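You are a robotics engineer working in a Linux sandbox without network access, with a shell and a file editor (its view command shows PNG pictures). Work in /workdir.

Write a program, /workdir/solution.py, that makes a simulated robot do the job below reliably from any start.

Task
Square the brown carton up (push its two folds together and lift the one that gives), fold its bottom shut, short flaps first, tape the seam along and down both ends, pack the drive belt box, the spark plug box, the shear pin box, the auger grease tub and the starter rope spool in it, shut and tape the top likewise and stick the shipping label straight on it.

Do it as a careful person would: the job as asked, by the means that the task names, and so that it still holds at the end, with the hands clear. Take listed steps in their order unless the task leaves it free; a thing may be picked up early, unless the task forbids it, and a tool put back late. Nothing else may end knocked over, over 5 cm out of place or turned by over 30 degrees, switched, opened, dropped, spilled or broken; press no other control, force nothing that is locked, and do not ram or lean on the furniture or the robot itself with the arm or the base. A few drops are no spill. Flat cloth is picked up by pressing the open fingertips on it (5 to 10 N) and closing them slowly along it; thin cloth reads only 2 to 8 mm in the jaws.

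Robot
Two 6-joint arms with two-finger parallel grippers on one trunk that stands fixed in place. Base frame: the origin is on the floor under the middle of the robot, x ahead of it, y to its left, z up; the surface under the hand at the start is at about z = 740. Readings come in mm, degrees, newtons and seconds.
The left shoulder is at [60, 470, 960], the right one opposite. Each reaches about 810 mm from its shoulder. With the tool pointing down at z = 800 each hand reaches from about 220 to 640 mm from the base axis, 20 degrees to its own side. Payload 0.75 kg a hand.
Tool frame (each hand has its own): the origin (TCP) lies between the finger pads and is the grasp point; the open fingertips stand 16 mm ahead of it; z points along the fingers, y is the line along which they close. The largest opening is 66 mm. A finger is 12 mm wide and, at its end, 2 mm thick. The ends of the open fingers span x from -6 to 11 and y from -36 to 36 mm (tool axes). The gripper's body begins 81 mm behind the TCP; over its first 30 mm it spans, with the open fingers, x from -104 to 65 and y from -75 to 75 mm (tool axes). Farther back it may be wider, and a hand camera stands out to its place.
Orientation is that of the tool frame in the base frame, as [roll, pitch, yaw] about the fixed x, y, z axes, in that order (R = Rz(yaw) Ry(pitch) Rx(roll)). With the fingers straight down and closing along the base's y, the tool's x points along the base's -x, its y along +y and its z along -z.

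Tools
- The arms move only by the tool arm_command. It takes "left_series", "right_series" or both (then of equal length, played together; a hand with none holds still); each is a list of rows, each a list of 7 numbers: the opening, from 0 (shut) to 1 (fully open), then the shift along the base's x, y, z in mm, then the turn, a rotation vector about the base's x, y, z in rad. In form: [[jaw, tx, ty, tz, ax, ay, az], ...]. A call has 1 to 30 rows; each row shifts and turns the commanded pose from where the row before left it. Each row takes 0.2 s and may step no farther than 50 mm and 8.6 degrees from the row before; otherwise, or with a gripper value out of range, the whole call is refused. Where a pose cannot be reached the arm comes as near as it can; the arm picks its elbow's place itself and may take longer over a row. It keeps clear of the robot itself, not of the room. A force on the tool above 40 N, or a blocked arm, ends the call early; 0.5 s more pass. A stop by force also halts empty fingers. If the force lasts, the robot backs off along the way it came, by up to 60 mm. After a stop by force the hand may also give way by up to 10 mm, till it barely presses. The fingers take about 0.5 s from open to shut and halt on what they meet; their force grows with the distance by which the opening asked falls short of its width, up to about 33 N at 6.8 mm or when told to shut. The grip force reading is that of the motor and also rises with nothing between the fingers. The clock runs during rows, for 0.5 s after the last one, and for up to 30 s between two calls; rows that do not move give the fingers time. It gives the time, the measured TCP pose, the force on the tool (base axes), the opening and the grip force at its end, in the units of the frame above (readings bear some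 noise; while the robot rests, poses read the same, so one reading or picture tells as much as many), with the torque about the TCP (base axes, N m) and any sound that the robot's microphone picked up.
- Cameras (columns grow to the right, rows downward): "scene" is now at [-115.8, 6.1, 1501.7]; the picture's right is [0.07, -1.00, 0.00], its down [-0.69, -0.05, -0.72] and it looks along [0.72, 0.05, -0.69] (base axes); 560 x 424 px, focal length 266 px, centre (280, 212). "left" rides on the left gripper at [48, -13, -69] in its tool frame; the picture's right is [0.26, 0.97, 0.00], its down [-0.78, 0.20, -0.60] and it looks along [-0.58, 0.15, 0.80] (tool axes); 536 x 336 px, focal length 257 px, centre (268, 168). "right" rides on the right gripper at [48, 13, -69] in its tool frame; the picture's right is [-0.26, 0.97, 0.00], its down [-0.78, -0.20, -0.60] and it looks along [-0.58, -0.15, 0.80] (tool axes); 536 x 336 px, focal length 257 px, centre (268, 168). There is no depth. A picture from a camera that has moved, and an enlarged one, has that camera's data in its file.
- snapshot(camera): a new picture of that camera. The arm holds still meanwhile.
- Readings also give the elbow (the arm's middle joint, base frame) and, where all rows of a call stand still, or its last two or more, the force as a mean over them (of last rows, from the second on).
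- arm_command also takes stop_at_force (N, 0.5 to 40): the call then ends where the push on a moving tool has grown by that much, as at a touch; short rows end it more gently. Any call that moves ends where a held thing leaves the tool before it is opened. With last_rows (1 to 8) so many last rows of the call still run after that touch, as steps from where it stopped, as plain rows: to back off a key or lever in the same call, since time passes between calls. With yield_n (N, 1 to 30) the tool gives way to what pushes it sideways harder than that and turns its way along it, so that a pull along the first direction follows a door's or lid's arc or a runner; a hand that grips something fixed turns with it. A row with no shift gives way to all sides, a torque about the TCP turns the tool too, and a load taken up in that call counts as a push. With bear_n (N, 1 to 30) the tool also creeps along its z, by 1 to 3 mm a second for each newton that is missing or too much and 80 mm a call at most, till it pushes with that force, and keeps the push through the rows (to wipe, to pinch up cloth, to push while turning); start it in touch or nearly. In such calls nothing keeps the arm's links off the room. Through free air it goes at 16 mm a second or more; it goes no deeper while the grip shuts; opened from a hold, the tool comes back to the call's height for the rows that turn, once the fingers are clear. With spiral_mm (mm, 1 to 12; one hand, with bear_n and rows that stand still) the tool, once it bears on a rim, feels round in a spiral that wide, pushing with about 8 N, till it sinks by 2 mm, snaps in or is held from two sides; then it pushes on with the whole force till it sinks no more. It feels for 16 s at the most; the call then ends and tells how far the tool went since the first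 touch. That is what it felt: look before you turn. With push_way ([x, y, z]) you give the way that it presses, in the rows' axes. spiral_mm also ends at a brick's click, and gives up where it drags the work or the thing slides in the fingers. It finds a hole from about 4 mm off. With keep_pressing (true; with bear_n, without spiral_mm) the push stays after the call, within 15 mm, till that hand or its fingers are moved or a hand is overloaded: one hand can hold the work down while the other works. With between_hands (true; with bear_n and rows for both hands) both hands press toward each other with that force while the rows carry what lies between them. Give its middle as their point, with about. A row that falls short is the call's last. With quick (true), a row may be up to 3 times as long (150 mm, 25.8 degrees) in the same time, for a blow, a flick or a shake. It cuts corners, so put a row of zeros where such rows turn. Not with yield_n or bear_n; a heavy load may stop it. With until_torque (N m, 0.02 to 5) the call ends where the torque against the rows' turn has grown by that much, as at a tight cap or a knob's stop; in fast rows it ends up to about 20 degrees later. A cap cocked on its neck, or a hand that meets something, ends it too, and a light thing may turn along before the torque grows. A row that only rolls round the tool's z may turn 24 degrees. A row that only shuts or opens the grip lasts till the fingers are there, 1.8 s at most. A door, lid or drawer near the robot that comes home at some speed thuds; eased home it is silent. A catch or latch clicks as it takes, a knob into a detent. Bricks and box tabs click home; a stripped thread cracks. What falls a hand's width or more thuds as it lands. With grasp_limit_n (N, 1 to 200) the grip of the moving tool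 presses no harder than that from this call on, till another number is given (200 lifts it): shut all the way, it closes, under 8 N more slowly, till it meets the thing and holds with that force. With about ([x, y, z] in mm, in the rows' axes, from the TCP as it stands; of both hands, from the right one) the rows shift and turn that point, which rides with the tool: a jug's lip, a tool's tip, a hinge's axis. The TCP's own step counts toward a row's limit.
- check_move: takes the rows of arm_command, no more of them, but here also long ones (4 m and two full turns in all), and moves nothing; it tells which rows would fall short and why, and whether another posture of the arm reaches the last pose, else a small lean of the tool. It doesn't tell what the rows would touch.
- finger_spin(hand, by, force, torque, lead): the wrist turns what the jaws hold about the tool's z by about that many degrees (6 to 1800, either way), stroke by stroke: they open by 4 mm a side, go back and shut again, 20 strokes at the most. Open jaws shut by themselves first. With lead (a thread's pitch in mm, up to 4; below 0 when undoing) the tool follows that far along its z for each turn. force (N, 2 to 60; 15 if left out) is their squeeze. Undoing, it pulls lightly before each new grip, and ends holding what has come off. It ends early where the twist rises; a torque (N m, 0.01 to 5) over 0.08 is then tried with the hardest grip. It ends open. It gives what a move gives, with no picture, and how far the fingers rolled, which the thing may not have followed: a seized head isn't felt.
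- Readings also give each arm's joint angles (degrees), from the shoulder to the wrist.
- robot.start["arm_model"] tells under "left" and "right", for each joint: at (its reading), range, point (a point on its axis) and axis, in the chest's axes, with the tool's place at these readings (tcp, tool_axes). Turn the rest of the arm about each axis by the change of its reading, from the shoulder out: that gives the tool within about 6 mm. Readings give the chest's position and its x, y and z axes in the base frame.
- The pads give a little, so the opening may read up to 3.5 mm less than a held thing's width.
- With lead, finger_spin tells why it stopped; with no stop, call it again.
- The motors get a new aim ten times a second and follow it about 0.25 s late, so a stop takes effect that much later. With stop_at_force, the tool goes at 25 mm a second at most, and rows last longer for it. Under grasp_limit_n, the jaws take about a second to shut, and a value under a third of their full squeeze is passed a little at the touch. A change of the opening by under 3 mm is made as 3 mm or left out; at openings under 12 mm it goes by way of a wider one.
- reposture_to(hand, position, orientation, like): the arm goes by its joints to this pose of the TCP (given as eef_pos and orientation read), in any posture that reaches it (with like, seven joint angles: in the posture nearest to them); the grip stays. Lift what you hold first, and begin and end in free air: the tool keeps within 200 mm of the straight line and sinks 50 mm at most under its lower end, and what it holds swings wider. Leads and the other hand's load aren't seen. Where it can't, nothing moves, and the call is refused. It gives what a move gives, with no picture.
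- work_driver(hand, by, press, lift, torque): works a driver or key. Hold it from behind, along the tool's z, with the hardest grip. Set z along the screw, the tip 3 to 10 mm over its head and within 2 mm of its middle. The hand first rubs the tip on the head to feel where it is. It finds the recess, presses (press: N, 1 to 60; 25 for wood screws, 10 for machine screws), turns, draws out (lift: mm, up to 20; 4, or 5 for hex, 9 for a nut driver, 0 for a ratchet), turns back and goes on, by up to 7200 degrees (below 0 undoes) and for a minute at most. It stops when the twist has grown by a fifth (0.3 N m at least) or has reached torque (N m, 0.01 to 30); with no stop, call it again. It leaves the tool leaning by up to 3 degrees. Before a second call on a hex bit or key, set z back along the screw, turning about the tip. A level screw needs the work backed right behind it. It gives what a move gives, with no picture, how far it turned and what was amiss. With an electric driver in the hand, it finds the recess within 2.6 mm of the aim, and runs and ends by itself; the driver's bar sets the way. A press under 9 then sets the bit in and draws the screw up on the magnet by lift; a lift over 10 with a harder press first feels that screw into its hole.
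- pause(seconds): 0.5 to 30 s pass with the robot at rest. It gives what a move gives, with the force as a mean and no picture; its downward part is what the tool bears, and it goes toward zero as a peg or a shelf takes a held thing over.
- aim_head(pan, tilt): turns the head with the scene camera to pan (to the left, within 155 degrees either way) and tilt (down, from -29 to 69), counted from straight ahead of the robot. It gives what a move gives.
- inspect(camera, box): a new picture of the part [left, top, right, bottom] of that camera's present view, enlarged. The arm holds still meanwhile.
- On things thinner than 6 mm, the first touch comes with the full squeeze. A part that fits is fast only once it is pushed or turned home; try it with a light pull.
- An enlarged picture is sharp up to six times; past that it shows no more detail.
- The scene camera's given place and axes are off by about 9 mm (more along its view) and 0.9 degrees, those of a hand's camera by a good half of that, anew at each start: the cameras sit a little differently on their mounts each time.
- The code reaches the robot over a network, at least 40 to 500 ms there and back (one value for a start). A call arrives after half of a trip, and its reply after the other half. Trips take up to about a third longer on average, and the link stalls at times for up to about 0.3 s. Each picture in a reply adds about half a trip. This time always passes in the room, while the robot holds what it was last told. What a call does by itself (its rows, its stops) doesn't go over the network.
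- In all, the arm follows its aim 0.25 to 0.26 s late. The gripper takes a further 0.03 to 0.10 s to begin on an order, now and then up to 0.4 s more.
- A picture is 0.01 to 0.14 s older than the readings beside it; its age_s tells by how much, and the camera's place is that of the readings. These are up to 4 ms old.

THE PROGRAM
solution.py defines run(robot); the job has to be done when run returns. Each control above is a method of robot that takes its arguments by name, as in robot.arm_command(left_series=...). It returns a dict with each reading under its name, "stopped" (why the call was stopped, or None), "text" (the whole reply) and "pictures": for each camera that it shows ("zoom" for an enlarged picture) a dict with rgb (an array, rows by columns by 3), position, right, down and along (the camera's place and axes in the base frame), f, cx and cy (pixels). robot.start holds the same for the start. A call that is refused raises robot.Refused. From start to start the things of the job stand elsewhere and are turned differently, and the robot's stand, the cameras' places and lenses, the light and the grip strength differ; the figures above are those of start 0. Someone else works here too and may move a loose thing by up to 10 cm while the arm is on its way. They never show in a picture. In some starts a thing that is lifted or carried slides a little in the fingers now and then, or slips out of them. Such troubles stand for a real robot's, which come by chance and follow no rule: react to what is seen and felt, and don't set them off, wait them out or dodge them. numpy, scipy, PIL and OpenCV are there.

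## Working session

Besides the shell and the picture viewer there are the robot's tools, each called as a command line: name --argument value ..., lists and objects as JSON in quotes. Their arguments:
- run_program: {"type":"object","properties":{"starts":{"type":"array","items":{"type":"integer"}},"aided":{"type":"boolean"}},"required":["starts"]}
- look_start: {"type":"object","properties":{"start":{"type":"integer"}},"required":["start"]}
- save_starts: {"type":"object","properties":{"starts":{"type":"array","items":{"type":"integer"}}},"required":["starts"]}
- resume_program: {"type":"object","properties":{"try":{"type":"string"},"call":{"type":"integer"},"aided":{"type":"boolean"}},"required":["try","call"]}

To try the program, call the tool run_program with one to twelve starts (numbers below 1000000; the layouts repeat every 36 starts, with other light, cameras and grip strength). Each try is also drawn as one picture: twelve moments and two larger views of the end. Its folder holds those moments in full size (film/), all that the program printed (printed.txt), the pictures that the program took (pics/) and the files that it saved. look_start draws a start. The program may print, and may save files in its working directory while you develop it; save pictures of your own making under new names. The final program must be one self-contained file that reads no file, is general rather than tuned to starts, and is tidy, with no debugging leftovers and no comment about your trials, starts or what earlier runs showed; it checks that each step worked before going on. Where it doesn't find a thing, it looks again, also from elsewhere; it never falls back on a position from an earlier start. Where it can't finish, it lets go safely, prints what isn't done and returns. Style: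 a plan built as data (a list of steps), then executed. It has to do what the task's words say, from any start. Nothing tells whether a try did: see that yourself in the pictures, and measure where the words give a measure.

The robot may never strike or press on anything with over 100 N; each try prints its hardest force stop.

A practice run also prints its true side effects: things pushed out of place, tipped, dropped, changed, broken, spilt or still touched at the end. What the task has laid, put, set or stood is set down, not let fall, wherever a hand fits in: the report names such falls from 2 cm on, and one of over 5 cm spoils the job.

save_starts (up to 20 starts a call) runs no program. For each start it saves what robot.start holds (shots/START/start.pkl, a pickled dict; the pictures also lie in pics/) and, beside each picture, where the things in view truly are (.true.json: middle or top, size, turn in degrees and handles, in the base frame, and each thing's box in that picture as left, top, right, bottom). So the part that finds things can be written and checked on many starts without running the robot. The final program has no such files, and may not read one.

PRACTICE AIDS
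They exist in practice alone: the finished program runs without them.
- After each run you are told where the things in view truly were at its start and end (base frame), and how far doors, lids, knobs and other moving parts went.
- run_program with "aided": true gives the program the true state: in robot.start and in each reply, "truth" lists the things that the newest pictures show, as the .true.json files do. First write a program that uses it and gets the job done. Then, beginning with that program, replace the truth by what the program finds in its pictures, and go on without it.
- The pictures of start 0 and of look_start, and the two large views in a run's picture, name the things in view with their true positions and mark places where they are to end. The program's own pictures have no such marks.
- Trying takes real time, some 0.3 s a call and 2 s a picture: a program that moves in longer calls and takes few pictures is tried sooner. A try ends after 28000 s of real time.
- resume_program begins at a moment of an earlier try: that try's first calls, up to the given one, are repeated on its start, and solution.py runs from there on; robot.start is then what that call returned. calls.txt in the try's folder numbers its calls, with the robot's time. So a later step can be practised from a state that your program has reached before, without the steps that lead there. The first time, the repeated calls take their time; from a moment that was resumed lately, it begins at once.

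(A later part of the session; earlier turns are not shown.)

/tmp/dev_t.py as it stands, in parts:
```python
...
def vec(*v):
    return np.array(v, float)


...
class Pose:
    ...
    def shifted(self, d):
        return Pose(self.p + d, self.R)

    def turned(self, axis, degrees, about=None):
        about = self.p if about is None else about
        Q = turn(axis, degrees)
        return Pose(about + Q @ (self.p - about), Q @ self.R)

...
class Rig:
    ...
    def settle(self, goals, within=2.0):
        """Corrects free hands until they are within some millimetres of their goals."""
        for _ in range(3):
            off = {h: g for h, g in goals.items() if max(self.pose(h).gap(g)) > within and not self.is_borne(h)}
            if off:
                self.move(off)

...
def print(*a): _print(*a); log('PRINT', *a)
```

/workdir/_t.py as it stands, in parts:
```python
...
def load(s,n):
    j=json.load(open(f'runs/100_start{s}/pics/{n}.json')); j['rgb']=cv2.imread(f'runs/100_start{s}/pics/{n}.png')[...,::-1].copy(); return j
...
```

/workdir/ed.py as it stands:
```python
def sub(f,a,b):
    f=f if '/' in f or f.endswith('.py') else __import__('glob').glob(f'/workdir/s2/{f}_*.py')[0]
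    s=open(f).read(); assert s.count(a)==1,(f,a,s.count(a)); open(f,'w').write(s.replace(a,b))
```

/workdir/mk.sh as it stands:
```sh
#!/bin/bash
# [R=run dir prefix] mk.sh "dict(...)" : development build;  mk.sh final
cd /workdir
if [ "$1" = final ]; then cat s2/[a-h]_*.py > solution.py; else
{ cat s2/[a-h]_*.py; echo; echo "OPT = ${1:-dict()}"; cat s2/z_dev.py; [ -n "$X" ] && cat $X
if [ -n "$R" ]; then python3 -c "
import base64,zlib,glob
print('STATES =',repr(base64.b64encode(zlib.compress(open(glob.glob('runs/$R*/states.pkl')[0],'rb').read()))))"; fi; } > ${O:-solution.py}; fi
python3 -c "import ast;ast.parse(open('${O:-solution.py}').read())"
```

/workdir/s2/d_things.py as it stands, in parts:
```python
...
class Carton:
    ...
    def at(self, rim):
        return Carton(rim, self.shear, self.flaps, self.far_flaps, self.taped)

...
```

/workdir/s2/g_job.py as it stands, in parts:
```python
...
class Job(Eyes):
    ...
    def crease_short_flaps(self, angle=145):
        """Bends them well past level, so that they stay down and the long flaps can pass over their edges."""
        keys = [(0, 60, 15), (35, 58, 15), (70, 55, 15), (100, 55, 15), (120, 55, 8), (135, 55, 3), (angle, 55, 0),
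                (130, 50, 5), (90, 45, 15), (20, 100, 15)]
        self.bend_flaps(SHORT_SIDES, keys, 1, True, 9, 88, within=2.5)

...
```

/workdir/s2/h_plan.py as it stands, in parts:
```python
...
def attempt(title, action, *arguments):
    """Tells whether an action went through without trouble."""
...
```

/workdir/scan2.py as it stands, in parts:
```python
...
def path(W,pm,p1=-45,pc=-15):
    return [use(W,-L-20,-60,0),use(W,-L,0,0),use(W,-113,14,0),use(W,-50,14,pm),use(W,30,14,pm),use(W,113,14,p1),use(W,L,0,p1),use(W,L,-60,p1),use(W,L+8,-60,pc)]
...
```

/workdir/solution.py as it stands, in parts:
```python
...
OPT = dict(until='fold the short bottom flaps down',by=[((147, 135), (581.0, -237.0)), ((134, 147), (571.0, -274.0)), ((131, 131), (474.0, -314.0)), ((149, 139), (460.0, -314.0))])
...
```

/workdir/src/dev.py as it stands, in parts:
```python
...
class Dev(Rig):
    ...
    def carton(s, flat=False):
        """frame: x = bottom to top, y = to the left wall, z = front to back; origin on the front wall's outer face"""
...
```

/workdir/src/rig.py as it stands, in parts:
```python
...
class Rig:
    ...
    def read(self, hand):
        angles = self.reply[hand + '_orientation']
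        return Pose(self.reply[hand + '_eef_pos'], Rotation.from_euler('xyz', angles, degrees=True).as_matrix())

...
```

run_program --starts '[25,10,28,32]' --aided true

```text
start 25: the program ran to its end; ended at 462 s after 224 calls; force stops 0; side effects: none; picture: runs/107_start25/film.png
truly, at the start (base frame, mm): drive belt box middle [506.0, 413.0, 753.0], turned -163.0 degrees; brown carton inside top [280.0, 125.0, 818.0], turned -64.0 degrees; spark plug box middle [354.0, 330.0, 752.0], turned -163.0 degrees; shear pin box middle [258.0, 322.0, 754.0], turned -16.0 degrees; auger grease tub middle [530.0, 243.0, 758.0], turned -173.0 degrees; starter rope spool middle [373.0, 468.0, 755.0], turned -52.0 degrees; shipping label middle [581.0, -237.0, 815.0], turned -72.0 degrees; brown carton back bottom flap middle [305.0, -29.0, 751.0], turned to 0.0 degrees (shut 90.0, open 0.0); brown carton back wall middle [385.0, 9.0, 751.0], turned to 178.0 degrees (shut 90.0, open 0.0); brown carton front bottom flap middle [240.0, 106.0, 742.0], turned to 0.0 degrees (shut 90.0, open 0.0); brown carton left bottom flap middle [228.0, 139.0, 748.0], turned to 0.0 degrees (shut 90.0, open 0.0); brown carton left wall middle [305.0, 176.0, 748.0], turned to 2.0 degrees (shut 90.0, open 0.0); brown carton back top flap middle [465.0, 48.0, 751.0], turned to 0.0 degrees (shut 90.0, open 0.0); brown carton front top flap middle [400.0, 183.0, 742.0], turned to 0.0 degrees (shut 90.0, open 0.0); brown carton left top flap middle [381.0, 213.0, 748.0], turned to 0.0 degrees (shut 90.0, open 0.0); label feeder middle [605.0, -229.0, 777.0], turned -72.0 degrees
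truly, at the end (base frame, mm): brown carton middle [401.0, 32.0, 866.0], turned 135.0 degrees; drive belt box middle [506.0, 413.0, 753.0], turned -163.0 degrees; spark plug box middle [460.0, 552.0, 752.0], turned -170.0 degrees; shear pin box middle [311.0, 550.0, 754.0], turned 18.0 degrees; auger grease tub middle [583.0, 552.0, 758.0], turned -146.0 degrees; starter rope spool middle [373.0, 468.0, 755.0], turned -52.0 degrees; shipping label middle [581.0, -237.0, 815.0], turned -72.0 degrees; red tape gun middle [401.0, -397.0, 769.0], turned -2.0 degrees; brown carton left bottom flap middle [398.0, -72.0, 914.0], turned to 88.7 degrees (shut 90.0, open 0.0); brown carton back bottom flap middle [310.0, -53.0, 942.0], turned to 49.1 degrees (shut 90.0, open 0.0); brown carton back wall middle [289.0, -73.0, 866.0], turned to 92.0 degrees (shut 90.0, open 0.0); label feeder middle [605.0, -229.0, 777.0], turned -72.0 degrees; brown carton right wall middle [266.0, 59.0, 866.0], turned to 88.0 degrees (shut 90.0, open 0.0); brown carton right bottom flap middle [292.0, 31.0, 911.0], turned to 93.6 degrees (shut 90.0, open 0.0); brown carton front bottom flap middle [381.0, 12.0, 942.0], turned to 50.0 degrees (shut 90.0, open 0.0)
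truly, parts that move: brown carton back bottom flap turns from 90 (shut) to 0 (open) degrees: 0 at the start, -41.2 to 86.3 on the way, 49.1 at the end; brown carton back wall turns from 90 (shut) to 0 (open) degrees: 178 at the start, 45 to 178 on the way, 92 at the end; brown carton front bottom flap turns from 90 (shut) to 0 (open) degrees: 0 at the start, -40.8 to 88.3 on the way, 50 at the end; brown carton left bottom flap turns from 90 (shut) to 0 (open) degrees: 0 at the start, 0 to 149.6 on the way, 88.7 at the end; brown carton left wall turns from 90 (shut) to 0 (open) degrees: 2 at the start, 2 to 105.8 on the way, 88 at the end; brown carton back top flap turns from 90 (shut) to 0 (open) degrees: 0 at the start, -1.7 to 3.4 on the way, 1.9 at the end; brown carton front top flap turns from 90 (shut) to 0 (open) degrees: 0 at the start, 0 to 5.4 on the way, 2.8 at the end; brown carton left top flap turns from 90 (shut) to 0 (open) degrees: 0 at the start, 0 to 0.4 on the way, 0.4 at the end
MODE (147, 135) [ 85.5 -19.5  76.5 -22. ] 348 -28 917 m134 t87 up1.00 fl [ nan -19.  79. -20.] far [nan nan  0. nan]
FOLD [85.5 53.  76.5 53. ] 377 -3 917 m132 t89 up1.00 fl [86.  5. 79.  5.] far [nan -2. nan nan]
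Trouble as I fold the long bottom flaps: a move ended early: stopped in row 21 (left hand): the arm was blocked (hand on something outside); the commanded pose is now the measured one.
FOLD [94.  48.  93.  48.5] 345 -20 917 m135 t88 up1.00 fl [nan 49. 89. nan] far [nan nan  0. nan]
DONE True

start 10: the program ran to its end; ended at 544 s after 225 calls; force stops 0; side effects: none; picture: runs/107_start10/film.png
truly, at the start (base frame, mm): brown carton middle [421.0, 40.0, 742.0], turned -72.0 degrees; drive belt box middle [286.0, 427.0, 753.0], turned -60.0 degrees; brown carton inside top [378.0, 27.0, 818.0], turned -72.0 degrees; spark plug box middle [242.0, 304.0, 752.0], turned 118.0 degrees; shear pin box middle [465.0, 245.0, 754.0], turned -165.0 degrees; auger grease tub middle [404.0, 352.0, 758.0], turned -16.0 degrees; starter rope spool middle [565.0, 239.0, 755.0], turned -54.0 degrees; shipping label middle [571.0, -274.0, 815.0], turned -98.0 degrees; brown carton front bottom flap middle [336.0, 13.0, 742.0], turned to 0.0 degrees (shut 90.0, open 0.0); brown carton back bottom flap middle [381.0, -130.0, 751.0], turned to 0.0 degrees (shut 90.0, open 0.0); brown carton left bottom flap middle [329.0, 48.0, 748.0], turned to 0.0 degrees (shut 90.0, open 0.0); brown carton back wall middle [466.0, -103.0, 751.0], turned to 178.0 degrees (shut 90.0, open 0.0); brown carton left wall middle [410.0, 74.0, 748.0], turned to 2.0 degrees (shut 90.0, open 0.0); brown carton left top flap middle [491.0, 99.0, 748.0], turned to 0.0 degrees (shut 90.0, open 0.0); brown carton front top flap middle [506.0, 67.0, 742.0], turned to 0.0 degrees (shut 90.0, open 0.0); brown carton back top flap middle [551.0, -76.0, 751.0], turned to 0.0 degrees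 (shut 90.0, open 0.0)
truly, at the end (base frame, mm): brown carton middle [404.0, 28.0, 866.0], turned 135.0 degrees; drive belt box middle [286.0, 427.0, 753.0], turned -60.0 degrees; spark plug box middle [430.0, 540.0, 752.0], turned -171.0 degrees; shear pin box middle [567.0, 539.0, 754.0], turned -173.0 degrees; auger grease tub middle [404.0, 352.0, 758.0], turned -16.0 degrees; starter rope spool middle [436.0, 446.0, 755.0], turned -36.0 degrees; shipping label middle [571.0, -274.0, 815.0], turned -98.0 degrees; red tape gun middle [425.0, -410.0, 769.0], turned -2.0 degrees; brown carton left bottom flap middle [401.0, -76.0, 914.0], turned to 88.5 degrees (shut 90.0, open 0.0); label feeder middle [597.0, -278.0, 777.0], turned -98.0 degrees; brown carton back bottom flap middle [313.0, -57.0, 942.0], turned to 49.5 degrees (shut 90.0, open 0.0); brown carton back wall middle [292.0, -78.0, 866.0], turned to 92.1 degrees (shut 90.0, open 0.0); brown carton right wall middle [268.0, 53.0, 866.0], turned to 87.9 degrees (shut 90.0, open 0.0); brown carton right bottom flap middle [295.0, 26.0, 914.0], turned to 88.5 degrees (shut 90.0, open 0.0); brown carton left top flap middle [427.0, -103.0, 782.0], turned to 0.4 degrees (shut 90.0, open 0.0); brown carton front bottom flap middle [384.0, 7.0, 942.0], turned to 48.8 degrees (shut 90.0, open 0.0)
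truly, parts that move: brown carton front bottom flap turns from 90 (shut) to 0 (open) degrees: 0 at the start, -40.4 to 85.5 on the way, 48.8 at the end; brown carton back bottom flap turns from 90 (shut) to 0 (open) degrees: 0 at the start, -39.9 to 86.7 on the way, 49.5 at the end; brown carton left bottom flap turns from 90 (shut) to 0 (open) degrees: 0 at the start, 0 to 150.2 on the way, 88.5 at the end; brown carton back wall turns from 90 (shut) to 0 (open) degrees: 178 at the start, 45 to 178 on the way, 92.1 at the end; brown carton left wall turns from 90 (shut) to 0 (open) degrees: 2 at the start, 2 to 135 on the way, 87.9 at the end; brown carton left top flap turns from 90 (shut) to 0 (open) degrees: 0 at the start, 0 to 0.4 on the way, 0.4 at the end; brown carton front top flap turns from 90 (shut) to 0 (open) degrees: 0 at the start, 0 to 5.7 on the way, 4.1 at the end; brown carton back top flap turns from 90 (shut) to 0 (open) degrees: 0 at the start, -1.4 to 1.8 on the way, 1.8 at the end
Trouble as I make room for the carton: the spark plug box seems to have been moved.
MODE (134, 147) [ 78.5 -15.5  83.  -22.5] 349 -32 917 m133 t88 up1.00 fl [ nan -19.  83. -20.] far [nan nan  0. nan]
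FOLD [78.5 53.  83.  53. ] 379 -7 916 m131 t89 up1.00 fl [79.  9. 83.  9.] far [nan -1. nan nan]
Trouble as I fold the long bottom flaps: a move ended early: stopped in row 21 (left hand): the arm was blocked (hand on something outside); the commanded pose is now the measured one.
FOLD [95. 50. 93. 50.] 348 -25 917 m135 t88 up1.00 fl [88. 50. 88. nan] far [nan nan nan nan]
DONE True

start 28: the program ran to its end; ended at 520 s after 220 calls; force stops 0; side effects: none; picture: runs/107_start28/film.png
truly, at the start (base frame, mm): brown carton middle [442.0, 9.0, 742.0], turned -81.0 degrees; drive belt box middle [613.0, 302.0, 753.0], turned 86.0 degrees; brown carton inside top [398.0, 2.0, 818.0], turned -81.0 degrees; spark plug box middle [356.0, 289.0, 752.0], turned -67.0 degrees; shear pin box middle [232.0, 370.0, 754.0], turned -44.0 degrees; auger grease tub middle [458.0, 248.0, 758.0], turned 145.0 degrees; starter rope spool middle [434.0, 365.0, 755.0], turned 161.0 degrees; shipping label middle [474.0, -314.0, 815.0], turned -86.0 degrees; brown carton left bottom flap middle [353.0, 31.0, 748.0], turned to 0.0 degrees (shut 90.0, open 0.0); brown carton front bottom flap middle [354.0, -5.0, 742.0], turned to 0.0 degrees (shut 90.0, open 0.0); brown carton back bottom flap middle [377.0, -153.0, 751.0], turned to 0.0 degrees (shut 90.0, open 0.0); brown carton left wall middle [437.0, 43.0, 748.0], turned to 2.0 degrees (shut 90.0, open 0.0); brown carton back wall middle [464.0, -139.0, 751.0], turned to 178.0 degrees (shut 90.0, open 0.0); brown carton left top flap middle [521.0, 56.0, 748.0], turned to 0.0 degrees (shut 90.0, open 0.0); brown carton front top flap middle [530.0, 22.0, 742.0], turned to 0.0 degrees (shut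 90.0, open 0.0); brown carton back top flap middle [552.0, -126.0, 751.0], turned to 0.0 degrees (shut 90.0, open 0.0)
truly, at the end (base frame, mm): brown carton middle [405.0, 28.0, 866.0], turned 135.0 degrees; drive belt box middle [426.0, 543.0, 753.0], turned -169.0 degrees; spark plug box middle [591.0, 542.0, 752.0], turned 7.0 degrees; shear pin box middle [291.0, 522.0, 754.0], turned 13.0 degrees; auger grease tub middle [474.0, 452.0, 758.0], turned 163.0 degrees; starter rope spool middle [434.0, 365.0, 755.0], turned 161.0 degrees; shipping label middle [474.0, -314.0, 815.0], turned -86.0 degrees; red tape gun middle [469.0, -474.0, 769.0], turned 1.0 degrees; label feeder middle [500.0, -312.0, 777.0], turned -86.0 degrees; brown carton left wall middle [429.0, -104.0, 866.0], turned to 88.1 degrees (shut 90.0, open 0.0); brown carton left bottom flap middle [403.0, -76.0, 913.0], turned to 90.6 degrees (shut 90.0, open 0.0); brown carton back bottom flap middle [315.0, -57.0, 942.0], turned to 50.2 degrees (shut 90.0, open 0.0); brown carton back wall middle [294.0, -78.0, 866.0], turned to 91.9 degrees (shut 90.0, open 0.0); brown carton right wall middle [270.0, 54.0, 866.0], turned to 88.1 degrees (shut 90.0, open 0.0); brown carton left top flap middle [429.0, -103.0, 782.0], turned to 0.4 degrees (shut 90.0, open 0.0); brown carton right bottom flap middle [297.0, 26.0, 912.0], turned to 92.1 degrees (shut 90.0, open 0.0)
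truly, parts that move: brown carton left bottom flap turns from 90 (shut) to 0 (open) degrees: 0 at the start, 0 to 149.5 on the way, 90.6 at the end; brown carton front bottom flap turns from 90 (shut) to 0 (open) degrees: 0 at the start, -42.9 to 88.7 on the way, 50.8 at the end; brown carton back bottom flap turns from 90 (shut) to 0 (open) degrees: 0 at the start, -39.8 to 87.8 on the way, 50.2 at the end; brown carton left wall turns from 90 (shut) to 0 (open) degrees: 2 at the start, 2 to 135 on the way, 88.1 at the end; brown carton back wall turns from 90 (shut) to 0 (open) degrees: 178 at the start, 45 to 178 on the way, 91.9 at the end; brown carton left top flap turns from 90 (shut) to 0 (open) degrees: 0 at the start, 0 to 0.4 on the way, 0.4 at the end; brown carton front top flap turns from 90 (shut) to 0 (open) degrees: 0 at the start, -0.1 to 5.6 on the way, 3.7 at the end; brown carton back top flap turns from 90 (shut) to 0 (open) degrees: 0 at the start, -1.5 to 5.5 on the way, 2.7 at the end
MODE (131, 131) [ 80.  -18.   74.5 -23. ] 348 -31 917 m134 t88 up1.00 fl [ nan -20.  77. -22.] far [nan nan  0. nan]
FOLD [80.  53.  74.5 53. ] 378 -4 916 m133 t89 up1.00 fl [79.  9. 78. 10.] far [nan -2. nan nan]
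Trouble as I fold the long bottom flaps: a move ended early: stopped in row 20 (left hand): the arm was blocked; the commanded pose is now the measured one.
FOLD [98. 50. 95. 49.] 350 -25 917 m135 t88 up1.00 fl [nan 50. 91. nan] far [nan nan  0. nan]
DONE True

start 32: the program ran to its end; ended at 467 s after 242 calls; force stops 0; side effects: none; picture: runs/107_start32/film.png
truly, at the start (base frame, mm): drive belt box middle [540.0, 347.0, 753.0], turned 165.0 degrees; brown carton inside top [376.0, 64.0, 818.0], turned -78.0 degrees; spark plug box middle [261.0, 371.0, 752.0], turned 17.0 degrees; shear pin box middle [270.0, 267.0, 754.0], turned 174.0 degrees; auger grease tub middle [283.0, 198.0, 758.0], turned -79.0 degrees; starter rope spool middle [562.0, 153.0, 755.0], turned -74.0 degrees; shipping label middle [460.0, -314.0, 815.0], turned -80.0 degrees; brown carton back bottom flap middle [364.0, -92.0, 751.0], turned to 0.0 degrees (shut 90.0, open 0.0); brown carton front bottom flap middle [332.0, 55.0, 742.0], turned to 0.0 degrees (shut 90.0, open 0.0); brown carton left bottom flap middle [329.0, 90.0, 748.0], turned to 0.0 degrees (shut 90.0, open 0.0); brown carton back wall middle [451.0, -73.0, 751.0], turned to 178.0 degrees (shut 90.0, open 0.0); brown carton left wall middle [412.0, 108.0, 748.0], turned to 2.0 degrees (shut 90.0, open 0.0); brown carton left top flap middle [495.0, 126.0, 748.0], turned to 0.0 degrees (shut 90.0, open 0.0); brown carton back top flap middle [538.0, -54.0, 751.0], turned to 0.0 degrees (shut 90.0, open 0.0); brown carton front top flap middle [506.0, 93.0, 742.0], turned to 0.0 degrees (shut 90.0, open 0.0)
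truly, at the end (base frame, mm): brown carton middle [403.0, 33.0, 866.0], turned 136.0 degrees; drive belt box middle [422.0, 548.0, 753.0], turned -168.0 degrees; spark plug box middle [261.0, 371.0, 752.0], turned 17.0 degrees; shear pin box middle [573.0, 549.0, 754.0], turned -172.0 degrees; auger grease tub middle [289.0, 548.0, 758.0], turned 0.0 degrees; starter rope spool middle [464.0, 457.0, 755.0], turned 84.0 degrees; shipping label middle [460.0, -314.0, 815.0], turned -80.0 degrees; red tape gun middle [398.0, -513.0, 769.0], turned 22.0 degrees; label feeder middle [486.0, -310.0, 777.0], turned -80.0 degrees; brown carton left wall middle [428.0, -98.0, 866.0], turned to 87.7 degrees (shut 90.0, open 0.0); brown carton left bottom flap middle [401.0, -70.0, 912.0], turned to 91.8 degrees (shut 90.0, open 0.0); brown carton back bottom flap middle [312.0, -52.0, 941.0], turned to 50.5 degrees (shut 90.0, open 0.0); brown carton back wall middle [292.0, -73.0, 866.0], turned to 92.3 degrees (shut 90.0, open 0.0); brown carton right wall middle [267.0, 58.0, 866.0], turned to 87.7 degrees (shut 90.0, open 0.0); brown carton left top flap middle [427.0, -98.0, 781.0], turned to 0.6 degrees (shut 90.0, open 0.0); brown carton right bottom flap middle [294.0, 30.0, 913.0], turned to 90.0 degrees (shut 90.0, open 0.0)
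truly, parts that move: brown carton back bottom flap turns from 90 (shut) to 0 (open) degrees: 0 at the start, -40.2 to 88.7 on the way, 50.5 at the end; brown carton front bottom flap turns from 90 (shut) to 0 (open) degrees: 0 at the start, -42.8 to 88.5 on the way, 50.4 at the end; brown carton left bottom flap turns from 90 (shut) to 0 (open) degrees: 0 at the start, 0 to 151.8 on the way, 91.8 at the end; brown carton back wall turns from 90 (shut) to 0 (open) degrees: 178 at the start, 45 to 178 on the way, 92.3 at the end; brown carton left wall turns from 90 (shut) to 0 (open) degrees: 2 at the start, 2 to 135 on the way, 87.7 at the end; brown carton left top flap turns from 90 (shut) to 0 (open) degrees: 0 at the start, 0 to 0.6 on the way, 0.6 at the end; brown carton back top flap turns from 90 (shut) to 0 (open) degrees: 0 at the start, -1.5 to 4.1 on the way, 1.1 at the end; brown carton front top flap turns from 90 (shut) to 0 (open) degrees: 0 at the start, -0.4 to 5.5 on the way, 5.1 at the end
MODE (149, 139) [ 86.  -16.   81.  -24.5] 349 -27 917 m134 t88 up1.00 fl [ nan -19.  79. -21.] far [nan nan  0. nan]
FOLD [86. 53. 81. 53.] 378 0 917 m132 t90 up1.00 fl [84.  4. 79.  6.] far [nan -2. nan nan]
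Trouble as I fold the long bottom flaps: a move ended early: stopped in row 21 (left hand): the arm was blocked (hand on something outside); the commanded pose is now the measured one.
FOLD [94.  50.5 93.5 52. ] 348 -20 917 m136 t88 up1.00 fl [nan 50. 92. nan] far [nan nan  1. nan]
DONE True
```

```bash
cd /workdir; python3 - <<'EOF'
import pickle,glob
for d in sorted(glob.glob('runs/107_*')):
    H=pickle.load(open(d+'/hist.pkl','rb')); print(d)
    last=None
    for n,name,tag,r in H:
        if n<150: continue
        T={t['name']:t for t in r.get('truth',[])}
        a=[T.get('brown carton %s bottom flap'%k,{}).get('now') for k in ('right','left')]
        if any(x and x>118 for x in a) or (last and any(x and x>118 for x in last)): print('  ',n,name,round(r['clock'],1),a,[round(v) for v in r['left_contact_force']],[round(v) for v in r['right_contact_force']])
        last=a
EOF
```

```text
runs/107_start10
   171 arm_command 372.3 [131.1, 141.9] [2, -2, 4] [0, 2, 4]
   172 arm_command 373.5 [132.5, 146.6] [-2, 6, 1] [3, 6, 2]
   173 arm_command 374.7 [132.2, 143.0] [-3, 5, 1] [-3, -1, -2]
   174 pause 384.7 [131.6, 140.1] [-1, 2, 2] [1, 2, -1]
   175 arm_command 387.9 [78.6, 83.3] [0, 0, -2] [-7, -6, -5]
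   209 arm_command 488.7 [145.2, 150.2] [2, -2, 2] [-1, 3, 4]
   210 arm_command 489.9 [151.6, 148.6] [2, -3, 4] [-6, -5, 0]
   211 arm_command 491.1 [152.2, 147.9] [2, -2, -1] [-7, -5, 1]
   212 arm_command 492.4 [144.9, 147.7] [2, -2, 0] [-6, -4, 0]
   213 pause 502.4 [139.8, 147.4] [2, -2, 0] [-4, -2, 1]
   214 arm_command 505.9 [97.5, 95.9] [1, 0, -3] [-8, -7, -4]
runs/107_start25
   170 arm_command 307.3 [143.0, 126.6] [2, -3, 4] [0, 0, 4]
   171 arm_command 308.2 [151.0, 130.7] [0, 2, 2] [-6, -5, 2]
   172 arm_command 309.1 [141.5, 130.7] [1, -2, -1] [-7, -3, 1]
   173 arm_command 310.0 [143.2, 130.7] [3, -4, 4] [-7, -4, 2]
   174 pause 319.7 [146.0, 131.3] [2, -2, 2] [-4, -2, 3]
   175 arm_command 322.8 [86.2, 79.0] [-1, 0, -3] [-7, -5, -4]
   210 arm_command 413.5 [150.1, 146.1] [2, -2, 3] [-1, 2, 3]
   211 arm_command 414.4 [150.8, 149.6] [2, -2, 3] [-4, -3, 3]
   212 arm_command 415.3 [151.3, 145.2] [2, -1, 3] [-1, 0, -2]
   213 arm_command 416.2 [151.7, 147.4] [2, -3, 2] [4, 9, 2]
   214 pause 425.9 [154.6, 147.8] [1, 0, 2] [3, 7, 1]
   215 arm_command 429.0 [95.9, 94.6] [0, 0, -3] [-7, -5, -4]
runs/107_start28
   175 arm_command 364.5 [121.8, 129.4] [-4, 6, 2] [1, 2, 5]
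   176 arm_command 365.6 [128.9, 129.8] [1, -1, 5] [-5, -4, 3]
   177 pause 375.5 [132.6, 129.3] [1, -1, 4] [-3, -2, 3]
   178 arm_command 378.6 [79.4, 77.2] [0, 0, -4] [-7, -5, -2]
   208 arm_command 470.0 [148.2, 148.5] [3, -2, 3] [0, 2, 3]
   209 arm_command 471.1 [149.2, 149.5] [1, -3, 3] [-6, -3, 1]
   210 pause 481.1 [152.3, 149.5] [1, 0, 2] [-4, 0, 1]
   211 arm_command 484.4 [99.1, 98.2] [1, 0, -4] [-6, -6, -3]
runs/107_start32
   190 arm_command 321.3 [152.1, 133.4] [1, -3, 3] [-3, 1, 4]
   191 arm_command 322.1 [143.8, 135.1] [-2, 5, 1] [-3, 0, 3]
   192 arm_command 322.9 [151.9, 137.9] [2, -2, 1] [-1, 2, 3]
   193 arm_command 323.8 [146.3, 134.2] [1, -1, -2] [-6, -4, 0]
   194 pause 333.4 [140.7, 133.5] [1, -1, -1] [-3, -2, 2]
   195 arm_command 336.2 [84.4, 78.7] [1, 1, -3] [-8, -6, -3]
   230 arm_command 422.0 [147.1, 150.1] [2, -2, 3] [-1, 3, 4]
   231 pause 431.6 [150.4, 151.8] [1, 0, 2] [-2, 1, 1]
   232 arm_command 434.7 [96.3, 96.2] [0, 0, -2] [-6, -6, -3]
```

```bash
cd /workdir; cat > _e.py <<'EOF'
from ed import sub
sub('g', "hold, rest, within=np.inf, leader=None):", "hold, rest, leader=None):")
sub('g', '''        self.rig.settle({hand: path[farthest - 1] for hand, path in paths.items()}, within)
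''', '')
sub('g', "def crease_short_flaps(self, angle=145):", "def crease_short_flaps(self, angle=153):")
sub('g', "True, 9, 88, within=2.5)", "True, 9, 90)")
sub('g', "self.crease_short_flaps(152)", "self.crease_short_flaps(158)")
EOF
python3 _e.py; awk 'length>126' s2/[a-h]_*.py; sed -n '/def reach_for_flaps/,/the tape$/p' s2/g_job.py
cat > x_jam.py <<'EOF'
def experiment(job):
    base = job.carton
    for dx, dy, dyaw in [(0,0,0),(14,0,4),(-14,0,-4),(0,14,-4),(0,-14,4),(10,10,5),(-10,-10,-5)]:
        r = []
        for fl, act in (((0,-17,0,-17), job.crease_short_flaps), ((82,9,84,9), job.fold_long_flaps), ((88,3,85,47), job.fold_long_flaps), ((88,47,85,3), job.fold_long_flaps)):
            job.carton = base.at(base.rim.turned(Z, dyaw).shifted(vec(dx, dy, 0))); job.carton.flaps[:] = fl
            r.append(attempt('x', act))
        print(dx, dy, dyaw, r)
EOF
(X=x_jam.py OPT="dict(until='fold the short bottom flaps down')" timeout 100 python3 mock2.py 33 > /tmp/m1.txt 2>&1 &  X=x_jam.py OPT="dict(until='fold the short top flaps down')" timeout 100 python3 mock2.py 34 > /tmp/m2.txt 2>&1; wait); cat /tmp/m1.txt /tmp/m2.txt
```

```text
    def reach_for_flaps(self, sides, keys, face, edgewise):
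        """Brings each hand to one of two opposite flaps, and gives their paths through the keys that lie ahead of them."""
        carton = self.carton
        carton.shear = 90
        first = face * min(face * carton.flaps[list(sides)])
        keys = [(min(first - face * 18, 30), 108, keys[0][2]), (first - face * 18, 60, keys[0][2]),
                *itertools.dropwhile(lambda key: face * key[0] < face * first, keys)]
        variant = {hand: [option for sway in (0, -5, 5, -10, 10, -20, 20) for option in both_rolls(
            0.2 * abs(sway), [on_flap(carton, side, key, face, sway, edgewise) for key in keys])[:2 - edgewise]]
            for hand, side in zip(HANDS, sides)}
        return self.approach_to(carton, [variant], 0, carton.panels(without=sides)), [face * key[0] for key in keys]

    def bend_flaps(self, sides, keys, face, edgewise, hold, rest, leader=None):
        """Leads two flaps through some keys and holds them at the farthest for some seconds, so that their creases set.

        A leading hand goes first, and bears down on its flap while the other follows.
        """
        paths, angles = self.reach_for_flaps(sides, keys, face, edgewise)
        farthest = np.argmax(angles) + 1
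        self.carton.flaps[list(sides)] = rest
        if leader:
            self.rig.move({leader: paths[leader][1:farthest]}, step=12)
            self.rig.bear_down(leader, 18)
        self.rig.move({hand: path[1:farthest] for hand, path in paths.items() if hand != leader}, step=12)
        self.rig.wait(hold)
        self.move_through(paths, slice(farthest, None), step=15)
        self.stand_back_and_look(self.carton)

    def long_flaps_are_spread(self):
        return self.carton.flaps[list(LONG_SIDES)].max() < -9

    def spread_long_flaps(self):
        """Makes room between them for the gripper."""
        keys = [(-10, 55, 25), (-25, 52, 25), (-45, 50, 25), (-20, 60, 25), (-10, 110, 25)]
        self.bend_flaps((3, 1), keys, -1, True, 3, -17)

    def short_flaps_are_in(self):
        return self.carton.flaps[list(SHORT_SIDES)].min() > 33

    def fold_short_flaps_in(self):
        """Between the long flaps, still standing, they wedge the walls square."""
        keys = [(0, 60, 15), (30, 58, 15), (60, 58, 15), (90, 52, 15), (100, 47, 15), (60, 55, 22), (15, 105, 22)]
        self.bend_flaps(SHORT_SIDES, keys, 1, False, 1, 50)

    def short_flaps_stay_down(self):
        return self.carton.flaps[list(SHORT_SIDES)].min() > 76

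    def crease_short_flaps(self, angle=153):
        """Bends them well past level, so that they stay down and the long flaps can pass over their edges."""
        keys = [(0, 60, 15), (35, 58, 15), (70, 55, 15), (100, 55, 15), (120, 55, 8), (135, 55, 3), (angle, 55, 0),
                (130, 50, 5), (90, 45, 15), (20, 100, 15)]
        self.bend_flaps(SHORT_SIDES, keys, 1, True, 9, 90)

    def long_flaps_are_folded(self):
        return self.carton.flaps[list(LONG_SIDES)].min() > 38

    def fold_long_flaps(self):
        """They can catch on the edges of the short flaps.

        If one has caught, the other is pressed flat first, which holds the short flaps down; if both have, they are spread
        again and the short ones are creased farther.
        """
        angle, hand = max(zip(self.carton.flaps[[3, 1]], HANDS))
        if -9 < angle < 28:
            self.spread_long_flaps()
            self.crease_short_flaps(158)
        keys = [(0, 55, 45), (15, 55, 45), (30, 55, 45), (45, 52, 45), (60, 50, 45), (75, 48, 42), (94, 48, 42),
                (40, 60, 45), (10, 110, 45)]
        self.bend_flaps((3, 1), keys, 1, False, 5, 53, leader=hand if angle >= 28 else None)

    # -------------------------------------------- the tape
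-- 33
0 0 0 [True, True, True, True]
14 0 4 [True, True, True, True]
-14 0 -4 [True, True, True, True]
0 14 -4 [True, True, True, True]
0 -14 4 [True, True, True, True]
10 10 5 [True, True, True, True]
-10 -10 -5 [True, True, True, True]
   sim 1445 real 31
-- 34
0 0 0 [True, True, True, True]
14 0 4 [True, True, True, True]
-14 0 -4 [True, True, True, True]
0 14 -4 [True, True, True, True]
0 -14 4 [True, True, True, True]
10 10 5 [True, True, True, True]
-10 -10 -5 [True, True, True, True]
   sim 1973 real 34
```

```bash
cd /workdir && ./mk.sh final; cp solution.py final_108.py; rm -rf s2_bak_108; cp -r s2 s2_bak_108; grep -c "DevRig\|OPT" solution.py; wc -l solution.py; awk 'length>126' solution.py | wc -l; python3 -c "import ast;ast.parse(open('solution.py').read())"; nproc
```

```text
0
2524 solution.py
0
2
```

run_program --starts '[284,249,250,251]'

```text
start 284: the program ran to its end; ended at 1327 s after 646 calls; force stops 0; side effects: none; picture: runs/108_start284/film.png
truly, at the start (base frame, mm): brown carton middle [419.0, 74.0, 742.0], turned -78.0 degrees; drive belt box middle [540.0, 347.0, 753.0], turned 165.0 degrees; brown carton inside top [376.0, 64.0, 818.0], turned -78.0 degrees; spark plug box middle [262.0, 371.0, 752.0], turned 17.0 degrees; shear pin box middle [270.0, 267.0, 754.0], turned 174.0 degrees; auger grease tub middle [283.0, 198.0, 758.0], turned -79.0 degrees; starter rope spool middle [562.0, 153.0, 755.0], turned -74.0 degrees; shipping label middle [460.0, -315.0, 815.0], turned -80.0 degrees; brown carton back bottom flap middle [364.0, -92.0, 751.0], turned to 0.0 degrees (shut 90.0, open 0.0); brown carton back wall middle [451.0, -73.0, 751.0], turned to 178.0 degrees (shut 90.0, open 0.0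); brown carton front bottom flap middle [333.0, 55.0, 742.0], turned to 0.0 degrees (shut 90.0, open 0.0); brown carton left bottom flap middle [329.0, 90.0, 748.0], turned to 0.0 degrees (shut 90.0, open 0.0); brown carton back top flap middle [538.0, -54.0, 751.0], turned to 0.0 degrees (shut 90.0, open 0.0); brown carton left wall middle [412.0, 108.0, 748.0], turned to 2.0 degrees (shut 90.0, open 0.0); brown carton front top flap middle [506.0, 93.0, 742.0], turned to 0.0 degrees (shut 90.0, open 0.0); label feeder middle [486.0, -310.0, 777.0], turned -80.0 degrees
truly, at the end (base frame, mm): brown carton middle [360.0, -136.0, 792.0], turned 157.0 degrees; starter rope spool middle [309.0, -66.0, 762.0], turned 61.0 degrees; shipping label middle [400.0, -35.0, 845.0], turned -114.0 degrees; red tape gun middle [417.0, -506.0, 769.0], turned 19.0 degrees; label feeder middle [486.0, -310.0, 777.0], turned -80.0 degrees; brown carton front top flap middle [375.0, -101.0, 843.0], turned to 90.1 degrees (shut 90.0, open 0.0); brown carton left top flap middle [455.0, -95.0, 839.0], turned to 90.0 degrees (shut 90.0, open 0.0); brown carton left wall middle [491.0, -109.0, 792.0], turned to 87.8 degrees (shut 90.0, open 0.0)
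truly, parts that move: brown carton back bottom flap turns from 90 (shut) to 0 (open) degrees: 0 at the start, -37.3 to 90.4 on the way, 90 at the end; brown carton back wall turns from 90 (shut) to 0 (open) degrees: 178 at the start, 45 to 178 on the way, 92.2 at the end; brown carton front bottom flap turns from 90 (shut) to 0 (open) degrees: 0 at the start, -42.7 to 90.3 on the way, 90 at the end; brown carton left bottom flap turns from 90 (shut) to 0 (open) degrees: 0 at the start, 0 to 148.3 on the way, 89.7 at the end; brown carton back top flap turns from 90 (shut) to 0 (open) degrees: 0 at the start, -40.1 to 90.4 on the way, 90.3 at the end; brown carton left wall turns from 90 (shut) to 0 (open) degrees: 2 at the start, 2 to 135 on the way, 87.8 at the end; brown carton front top flap turns from 90 (shut) to 0 (open) degrees: 0 at the start, -37.5 to 90.3 on the way, 90.1 at the end; brown carton right bottom flap turns from 90 (shut) to 0 (open) degrees: -0 at the start, -0 to 153.8 on the way, 89.7 at the end
Trouble as I pack the spark plug box: the spark plug box seems to have been moved.
Trouble as I pack the spark plug box: the spark plug box has slipped out.
The carton is packed, taped and labelled.

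start 249: the program ran to its end; ended at 1440 s after 785 calls; force stops 0; side effects: none; picture: runs/108_start249/film.png
truly, at the start (base frame, mm): brown carton middle [361.0, -30.0, 742.0], turned -94.0 degrees; drive belt box middle [637.0, 226.0, 753.0], turned -25.0 degrees; brown carton inside top [317.0, -26.0, 818.0], turned -94.0 degrees; spark plug box middle [531.0, 76.0, 752.0], turned 99.0 degrees; shear pin box middle [322.0, 157.0, 754.0], turned 86.0 degrees; auger grease tub middle [604.0, -40.0, 758.0], turned 20.0 degrees; starter rope spool middle [400.0, 288.0, 755.0], turned -13.0 degrees; shipping label middle [570.0, -353.0, 815.0], turned -92.0 degrees; brown carton back wall middle [350.0, -179.0, 751.0], turned to 178.0 degrees (shut 90.0, open 0.0); brown carton back bottom flap middle [261.0, -172.0, 751.0], turned to 0.0 degrees (shut 90.0, open 0.0); brown carton back top flap middle [439.0, -186.0, 751.0], turned to 0.0 degrees (shut 90.0, open 0.0); brown carton left wall middle [364.0, 5.0, 748.0], turned to 2.0 degrees (shut 90.0, open 0.0); brown carton front bottom flap middle [273.0, -23.0, 742.0], turned to 0.0 degrees (shut 90.0, open 0.0); brown carton left bottom flap middle [279.0, 12.0, 748.0], turned to 0.0 degrees (shut 90.0, open 0.0); brown carton left top flap middle [448.0, -1.0, 748.0], turned to 0.0 degrees (shut 90.0, open 0.0); brown carton front top flap middle [450.0, -36.0, 742.0], turned to 0.0 degrees (shut 90.0, open 0.0)
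truly, at the end (base frame, mm): brown carton middle [362.0, -138.0, 792.0], turned 157.0 degrees; starter rope spool middle [311.0, -69.0, 762.0], turned -6.0 degrees; shipping label middle [400.0, -35.0, 845.0], turned -113.0 degrees; red tape gun middle [485.0, -567.0, 769.0], turned 1.0 degrees; label feeder middle [596.0, -354.0, 777.0], turned -92.0 degrees; brown carton front top flap middle [377.0, -103.0, 843.0], turned to 90.1 degrees (shut 90.0, open 0.0); brown carton left top flap middle [457.0, -97.0, 839.0], turned to 90.0 degrees (shut 90.0, open 0.0); brown carton left wall middle [493.0, -111.0, 792.0], turned to 87.8 degrees (shut 90.0, open 0.0)
truly, parts that move: brown carton back wall turns from 90 (shut) to 0 (open) degrees: 178 at the start, 45 to 178 on the way, 92.2 at the end; brown carton back bottom flap turns from 90 (shut) to 0 (open) degrees: 0 at the start, -38.8 to 90.4 on the way, 90 at the end; brown carton back top flap turns from 90 (shut) to 0 (open) degrees: 0 at the start, -38.6 to 90.3 on the way, 90.3 at the end; brown carton left wall turns from 90 (shut) to 0 (open) degrees: 2 at the start, 2 to 135 on the way, 87.8 at the end; brown carton front bottom flap turns from 90 (shut) to 0 (open) degrees: 0 at the start, -39.6 to 90.4 on the way, 90 at the end; brown carton left bottom flap turns from 90 (shut) to 0 (open) degrees: 0 at the start, 0 to 149.5 on the way, 89.7 at the end; brown carton left top flap turns from 90 (shut) to 0 (open) degrees: 0 at the start, 0 to 147.3 on the way, 90 at the end; brown carton front top flap turns from 90 (shut) to 0 (open) degrees: 0 at the start, -38.8 to 90.3 on the way, 90.1 at the end
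Trouble as I pack the spark plug box: the spark plug box seems to have been moved.
Trouble as I tape the top from one end: a move ended early: stopped in row 6 (right hand): the held thing left the tool; the commanded pose is now the measured one.
Trouble as I tape the top from one end: the tape has not taken all along.
The carton is packed, taped and labelled.

start 250: the program ran to its end; ended at 1280 s after 692 calls; force stops 0; side effects: none; picture: runs/108_start250/film.png
truly, at the start (base frame, mm): drive belt box middle [572.0, -156.0, 753.0], turned -108.0 degrees; brown carton inside top [291.0, 37.0, 818.0], turned -81.0 degrees; spark plug box middle [510.0, 172.0, 752.0], turned -34.0 degrees; shear pin box middle [578.0, 28.0, 754.0], turned 19.0 degrees; auger grease tub middle [292.0, 214.0, 758.0], turned 110.0 degrees; starter rope spool middle [336.0, 323.0, 755.0], turned 145.0 degrees; shipping label middle [610.0, -383.0, 815.0], turned -80.0 degrees; brown carton back wall middle [359.0, -104.0, 751.0], turned to 178.0 degrees (shut 90.0, open 0.0); brown carton back bottom flap middle [271.0, -118.0, 751.0], turned to 0.0 degrees (shut 90.0, open 0.0); brown carton back top flap middle [446.0, -90.0, 751.0], turned to 0.0 degrees (shut 90.0, open 0.0); brown carton front bottom flap middle [247.0, 30.0, 742.0], turned to 0.0 degrees (shut 90.0, open 0.0); brown carton left wall middle [329.0, 78.0, 748.0], turned to 2.0 degrees (shut 90.0, open 0.0); brown carton front top flap middle [422.0, 58.0, 742.0], turned to 0.0 degrees (shut 90.0, open 0.0); brown carton left bottom flap middle [245.0, 65.0, 748.0], turned to 0.0 degrees (shut 90.0, open 0.0); brown carton left top flap middle [413.0, 92.0, 748.0], turned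 to 0.0 degrees (shut 90.0, open 0.0); red tape gun middle [376.0, -452.0, 769.0], turned 24.0 degrees
truly, at the end (base frame, mm): brown carton middle [294.0, -27.0, 792.0], turned 128.0 degrees; starter rope spool middle [284.0, 58.0, 762.0], turned 123.0 degrees; shipping label middle [331.0, 5.0, 845.0], turned 38.0 degrees; red tape gun middle [384.0, -448.0, 769.0], turned 26.0 degrees; label feeder middle [635.0, -378.0, 777.0], turned -80.0 degrees; brown carton right top flap middle [308.0, 82.0, 839.0], turned to 89.9 degrees (shut 90.0, open 0.0); brown carton right wall middle [284.0, 111.0, 792.0], turned to 87.9 degrees (shut 90.0, open 0.0); brown carton back top flap middle [381.0, 49.0, 843.0], turned to 90.2 degrees (shut 90.0, open 0.0)
truly, parts that move: brown carton back wall turns from 90 (shut) to 0 (open) degrees: 178 at the start, 45 to 178 on the way, 92.1 at the end; brown carton back bottom flap turns from 90 (shut) to 0 (open) degrees: 0 at the start, -36.9 to 90.4 on the way, 90 at the end; brown carton back top flap turns from 90 (shut) to 0 (open) degrees: 0 at the start, -40.1 to 90.3 on the way, 90.2 at the end; brown carton front bottom flap turns from 90 (shut) to 0 (open) degrees: 0 at the start, -37.1 to 90.4 on the way, 90 at the end; brown carton left wall turns from 90 (shut) to 0 (open) degrees: 2 at the start, 2 to 135 on the way, 87.9 at the end; brown carton front top flap turns from 90 (shut) to 0 (open) degrees: 0 at the start, -35.8 to 90.3 on the way, 90.2 at the end; brown carton left bottom flap turns from 90 (shut) to 0 (open) degrees: 0 at the start, 0 to 149.6 on the way, 89.7 at the end; brown carton left top flap turns from 90 (shut) to 0 (open) degrees: 0 at the start, 0 to 149.2 on the way, 90 at the end
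Trouble as I pack the spark plug box: the spark plug box seems to have been moved.
The carton is packed, taped and labelled.

start 251: the program ran to its end; ended at 1358 s after 670 calls; force stops 0; side effects: none; picture: runs/108_start251/film.png
truly, at the start (base frame, mm): drive belt box middle [580.0, 174.0, 753.0], turned -174.0 degrees; brown carton inside top [375.0, -80.0, 818.0], turned -90.0 degrees; spark plug box middle [293.0, 197.0, 752.0], turned 9.0 degrees; shear pin box middle [373.0, 73.0, 754.0], turned 25.0 degrees; auger grease tub middle [609.0, -118.0, 758.0], turned -69.0 degrees; starter rope spool middle [542.0, 256.0, 755.0], turned 88.0 degrees; shipping label middle [565.0, -425.0, 815.0], turned -90.0 degrees; brown carton back wall middle [420.0, -230.0, 751.0], turned to 178.0 degrees (shut 90.0, open 0.0); brown carton back top flap middle [509.0, -230.0, 751.0], turned to 0.0 degrees (shut 90.0, open 0.0); brown carton back bottom flap middle [331.0, -230.0, 751.0], turned to 0.0 degrees (shut 90.0, open 0.0); brown carton front top flap middle [509.0, -80.0, 742.0], turned to 0.0 degrees (shut 90.0, open 0.0); brown carton front bottom flap middle [331.0, -80.0, 742.0], turned to 0.0 degrees (shut 90.0, open 0.0); brown carton left wall middle [420.0, -45.0, 748.0], turned to 2.0 degrees (shut 90.0, open 0.0); brown carton left bottom flap middle [335.0, -45.0, 748.0], turned to 0.0 degrees (shut 90.0, open 0.0); brown carton left top flap middle [505.0, -45.0, 748.0], turned to 0.0 degrees (shut 90.0, open 0.0); label feeder middle [591.0, -425.0, 777.0], turned -90.0 degrees
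truly, at the end (base frame, mm): brown carton middle [366.0, -138.0, 792.0], turned 157.0 degrees; starter rope spool middle [313.0, -71.0, 762.0], turned 94.0 degrees; shipping label middle [406.0, -40.0, 845.0], turned -113.0 degrees; red tape gun middle [431.0, -562.0, 769.0], turned 14.0 degrees; label feeder middle [591.0, -425.0, 777.0], turned -90.0 degrees; brown carton front top flap middle [381.0, -103.0, 843.0], turned to 90.1 degrees (shut 90.0, open 0.0); brown carton left top flap middle [461.0, -96.0, 839.0], turned to 90.0 degrees (shut 90.0, open 0.0); brown carton left wall middle [497.0, -109.0, 792.0], turned to 87.8 degrees (shut 90.0, open 0.0)
truly, parts that move: brown carton back wall turns from 90 (shut) to 0 (open) degrees: 178 at the start, 45 to 178 on the way, 92.2 at the end; brown carton back top flap turns from 90 (shut) to 0 (open) degrees: 0 at the start, -38.1 to 90.3 on the way, 90.3 at the end; brown carton back bottom flap turns from 90 (shut) to 0 (open) degrees: 0 at the start, -35.9 to 90.4 on the way, 90 at the end; brown carton front top flap turns from 90 (shut) to 0 (open) degrees: 0 at the start, -38.3 to 90.3 on the way, 90.1 at the end; brown carton front bottom flap turns from 90 (shut) to 0 (open) degrees: 0 at the start, -41.4 to 90.3 on the way, 90 at the end; brown carton left wall turns from 90 (shut) to 0 (open) degrees: 2 at the start, 2 to 135 on the way, 87.8 at the end; brown carton left bottom flap turns from 90 (shut) to 0 (open) degrees: 0 at the start, 0 to 150.5 on the way, 89.7 at the end; brown carton left top flap turns from 90 (shut) to 0 (open) degrees: 0 at the start, 0 to 147.6 on the way, 90 at the end
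Trouble as I make room for the carton: the spark plug box seems to have been moved.
The carton is packed, taped and labelled.
```

```bash
cd /workdir && cat tz.py && ls runs/108_start249 && ls runs/108_start249/pics | tail -20 && tail -20 runs/108_start249/printed.txt
```

```text
"""tz.py RUN... : for unaided runs, the tape checks (4 or more), the last packed view and the last label view, a row per run"""
import sys,glob,json
from PIL import Image, ImageDraw
rows=[]
for r in sys.argv[1:]:
  for d in sorted(glob.glob(f'runs/{r}*')):
    fs=sorted(glob.glob(d+'/pics/*_zoom.png'),key=lambda f:int(f.split('/')[-1].split('_')[0]))
    info=[(f,int(f.split('/')[-1].split('_')[0]),json.load(open(f[:-3]+'json'))['f']) for f in fs]
    pairs=[(b,b[2]/a[2]) for a,b in zip(info,info[1:]) if b[1]-a[1]<=2 and a[2]<1050 and b[1]>150]
    tape=[b for b,k in pairs if 1.33<k<1.52]
    packed=[b for b,k in pairs if 1.6<k<1.9]
    rows.append((d,tape[:-2]+packed[-1:]+tape[-1:]))
w,h=300,227
n=max(len(r[1]) for r in rows)
W=Image.new('RGB',(w*n,h*len(rows)))
for i,(d,r) in enumerate(rows):
    for j,(f,k,_) in enumerate(r):
        im=Image.open(f).convert('RGB').resize((w,h),Image.LANCZOS); ImageDraw.Draw(im).text((2,2),f'{d[-3:]} #{k}',fill=(255,0,255)); W.paste(im,(w*j,h*i))
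W.save('/tmp/a.png')
calls.txt
film
film.png
pics
printed.txt
solution.py
800_zoom.json
800_zoom.png
802_zoom.json
802_zoom.png
808_right.json
808_right.png
811_zoom.json
811_zoom.png
817_zoom.json
817_zoom.png
823_zoom.json
823_zoom.png
824_zoom.json
824_zoom.png
827_zoom.json
827_zoom.png
845_zoom.json
845_zoom.png
846_zoom.json
846_zoom.png
Trouble as I pack the spark plug box: the spark plug box seems to have been moved.
Trouble as I tape the top from one end: a move ended early: stopped in row 6 (right hand): the held thing left the tool; the commanded pose is now the measured one.
Trouble as I tape the top from one end: the tape has not taken all along.
The carton is packed, taped and labelled.
```

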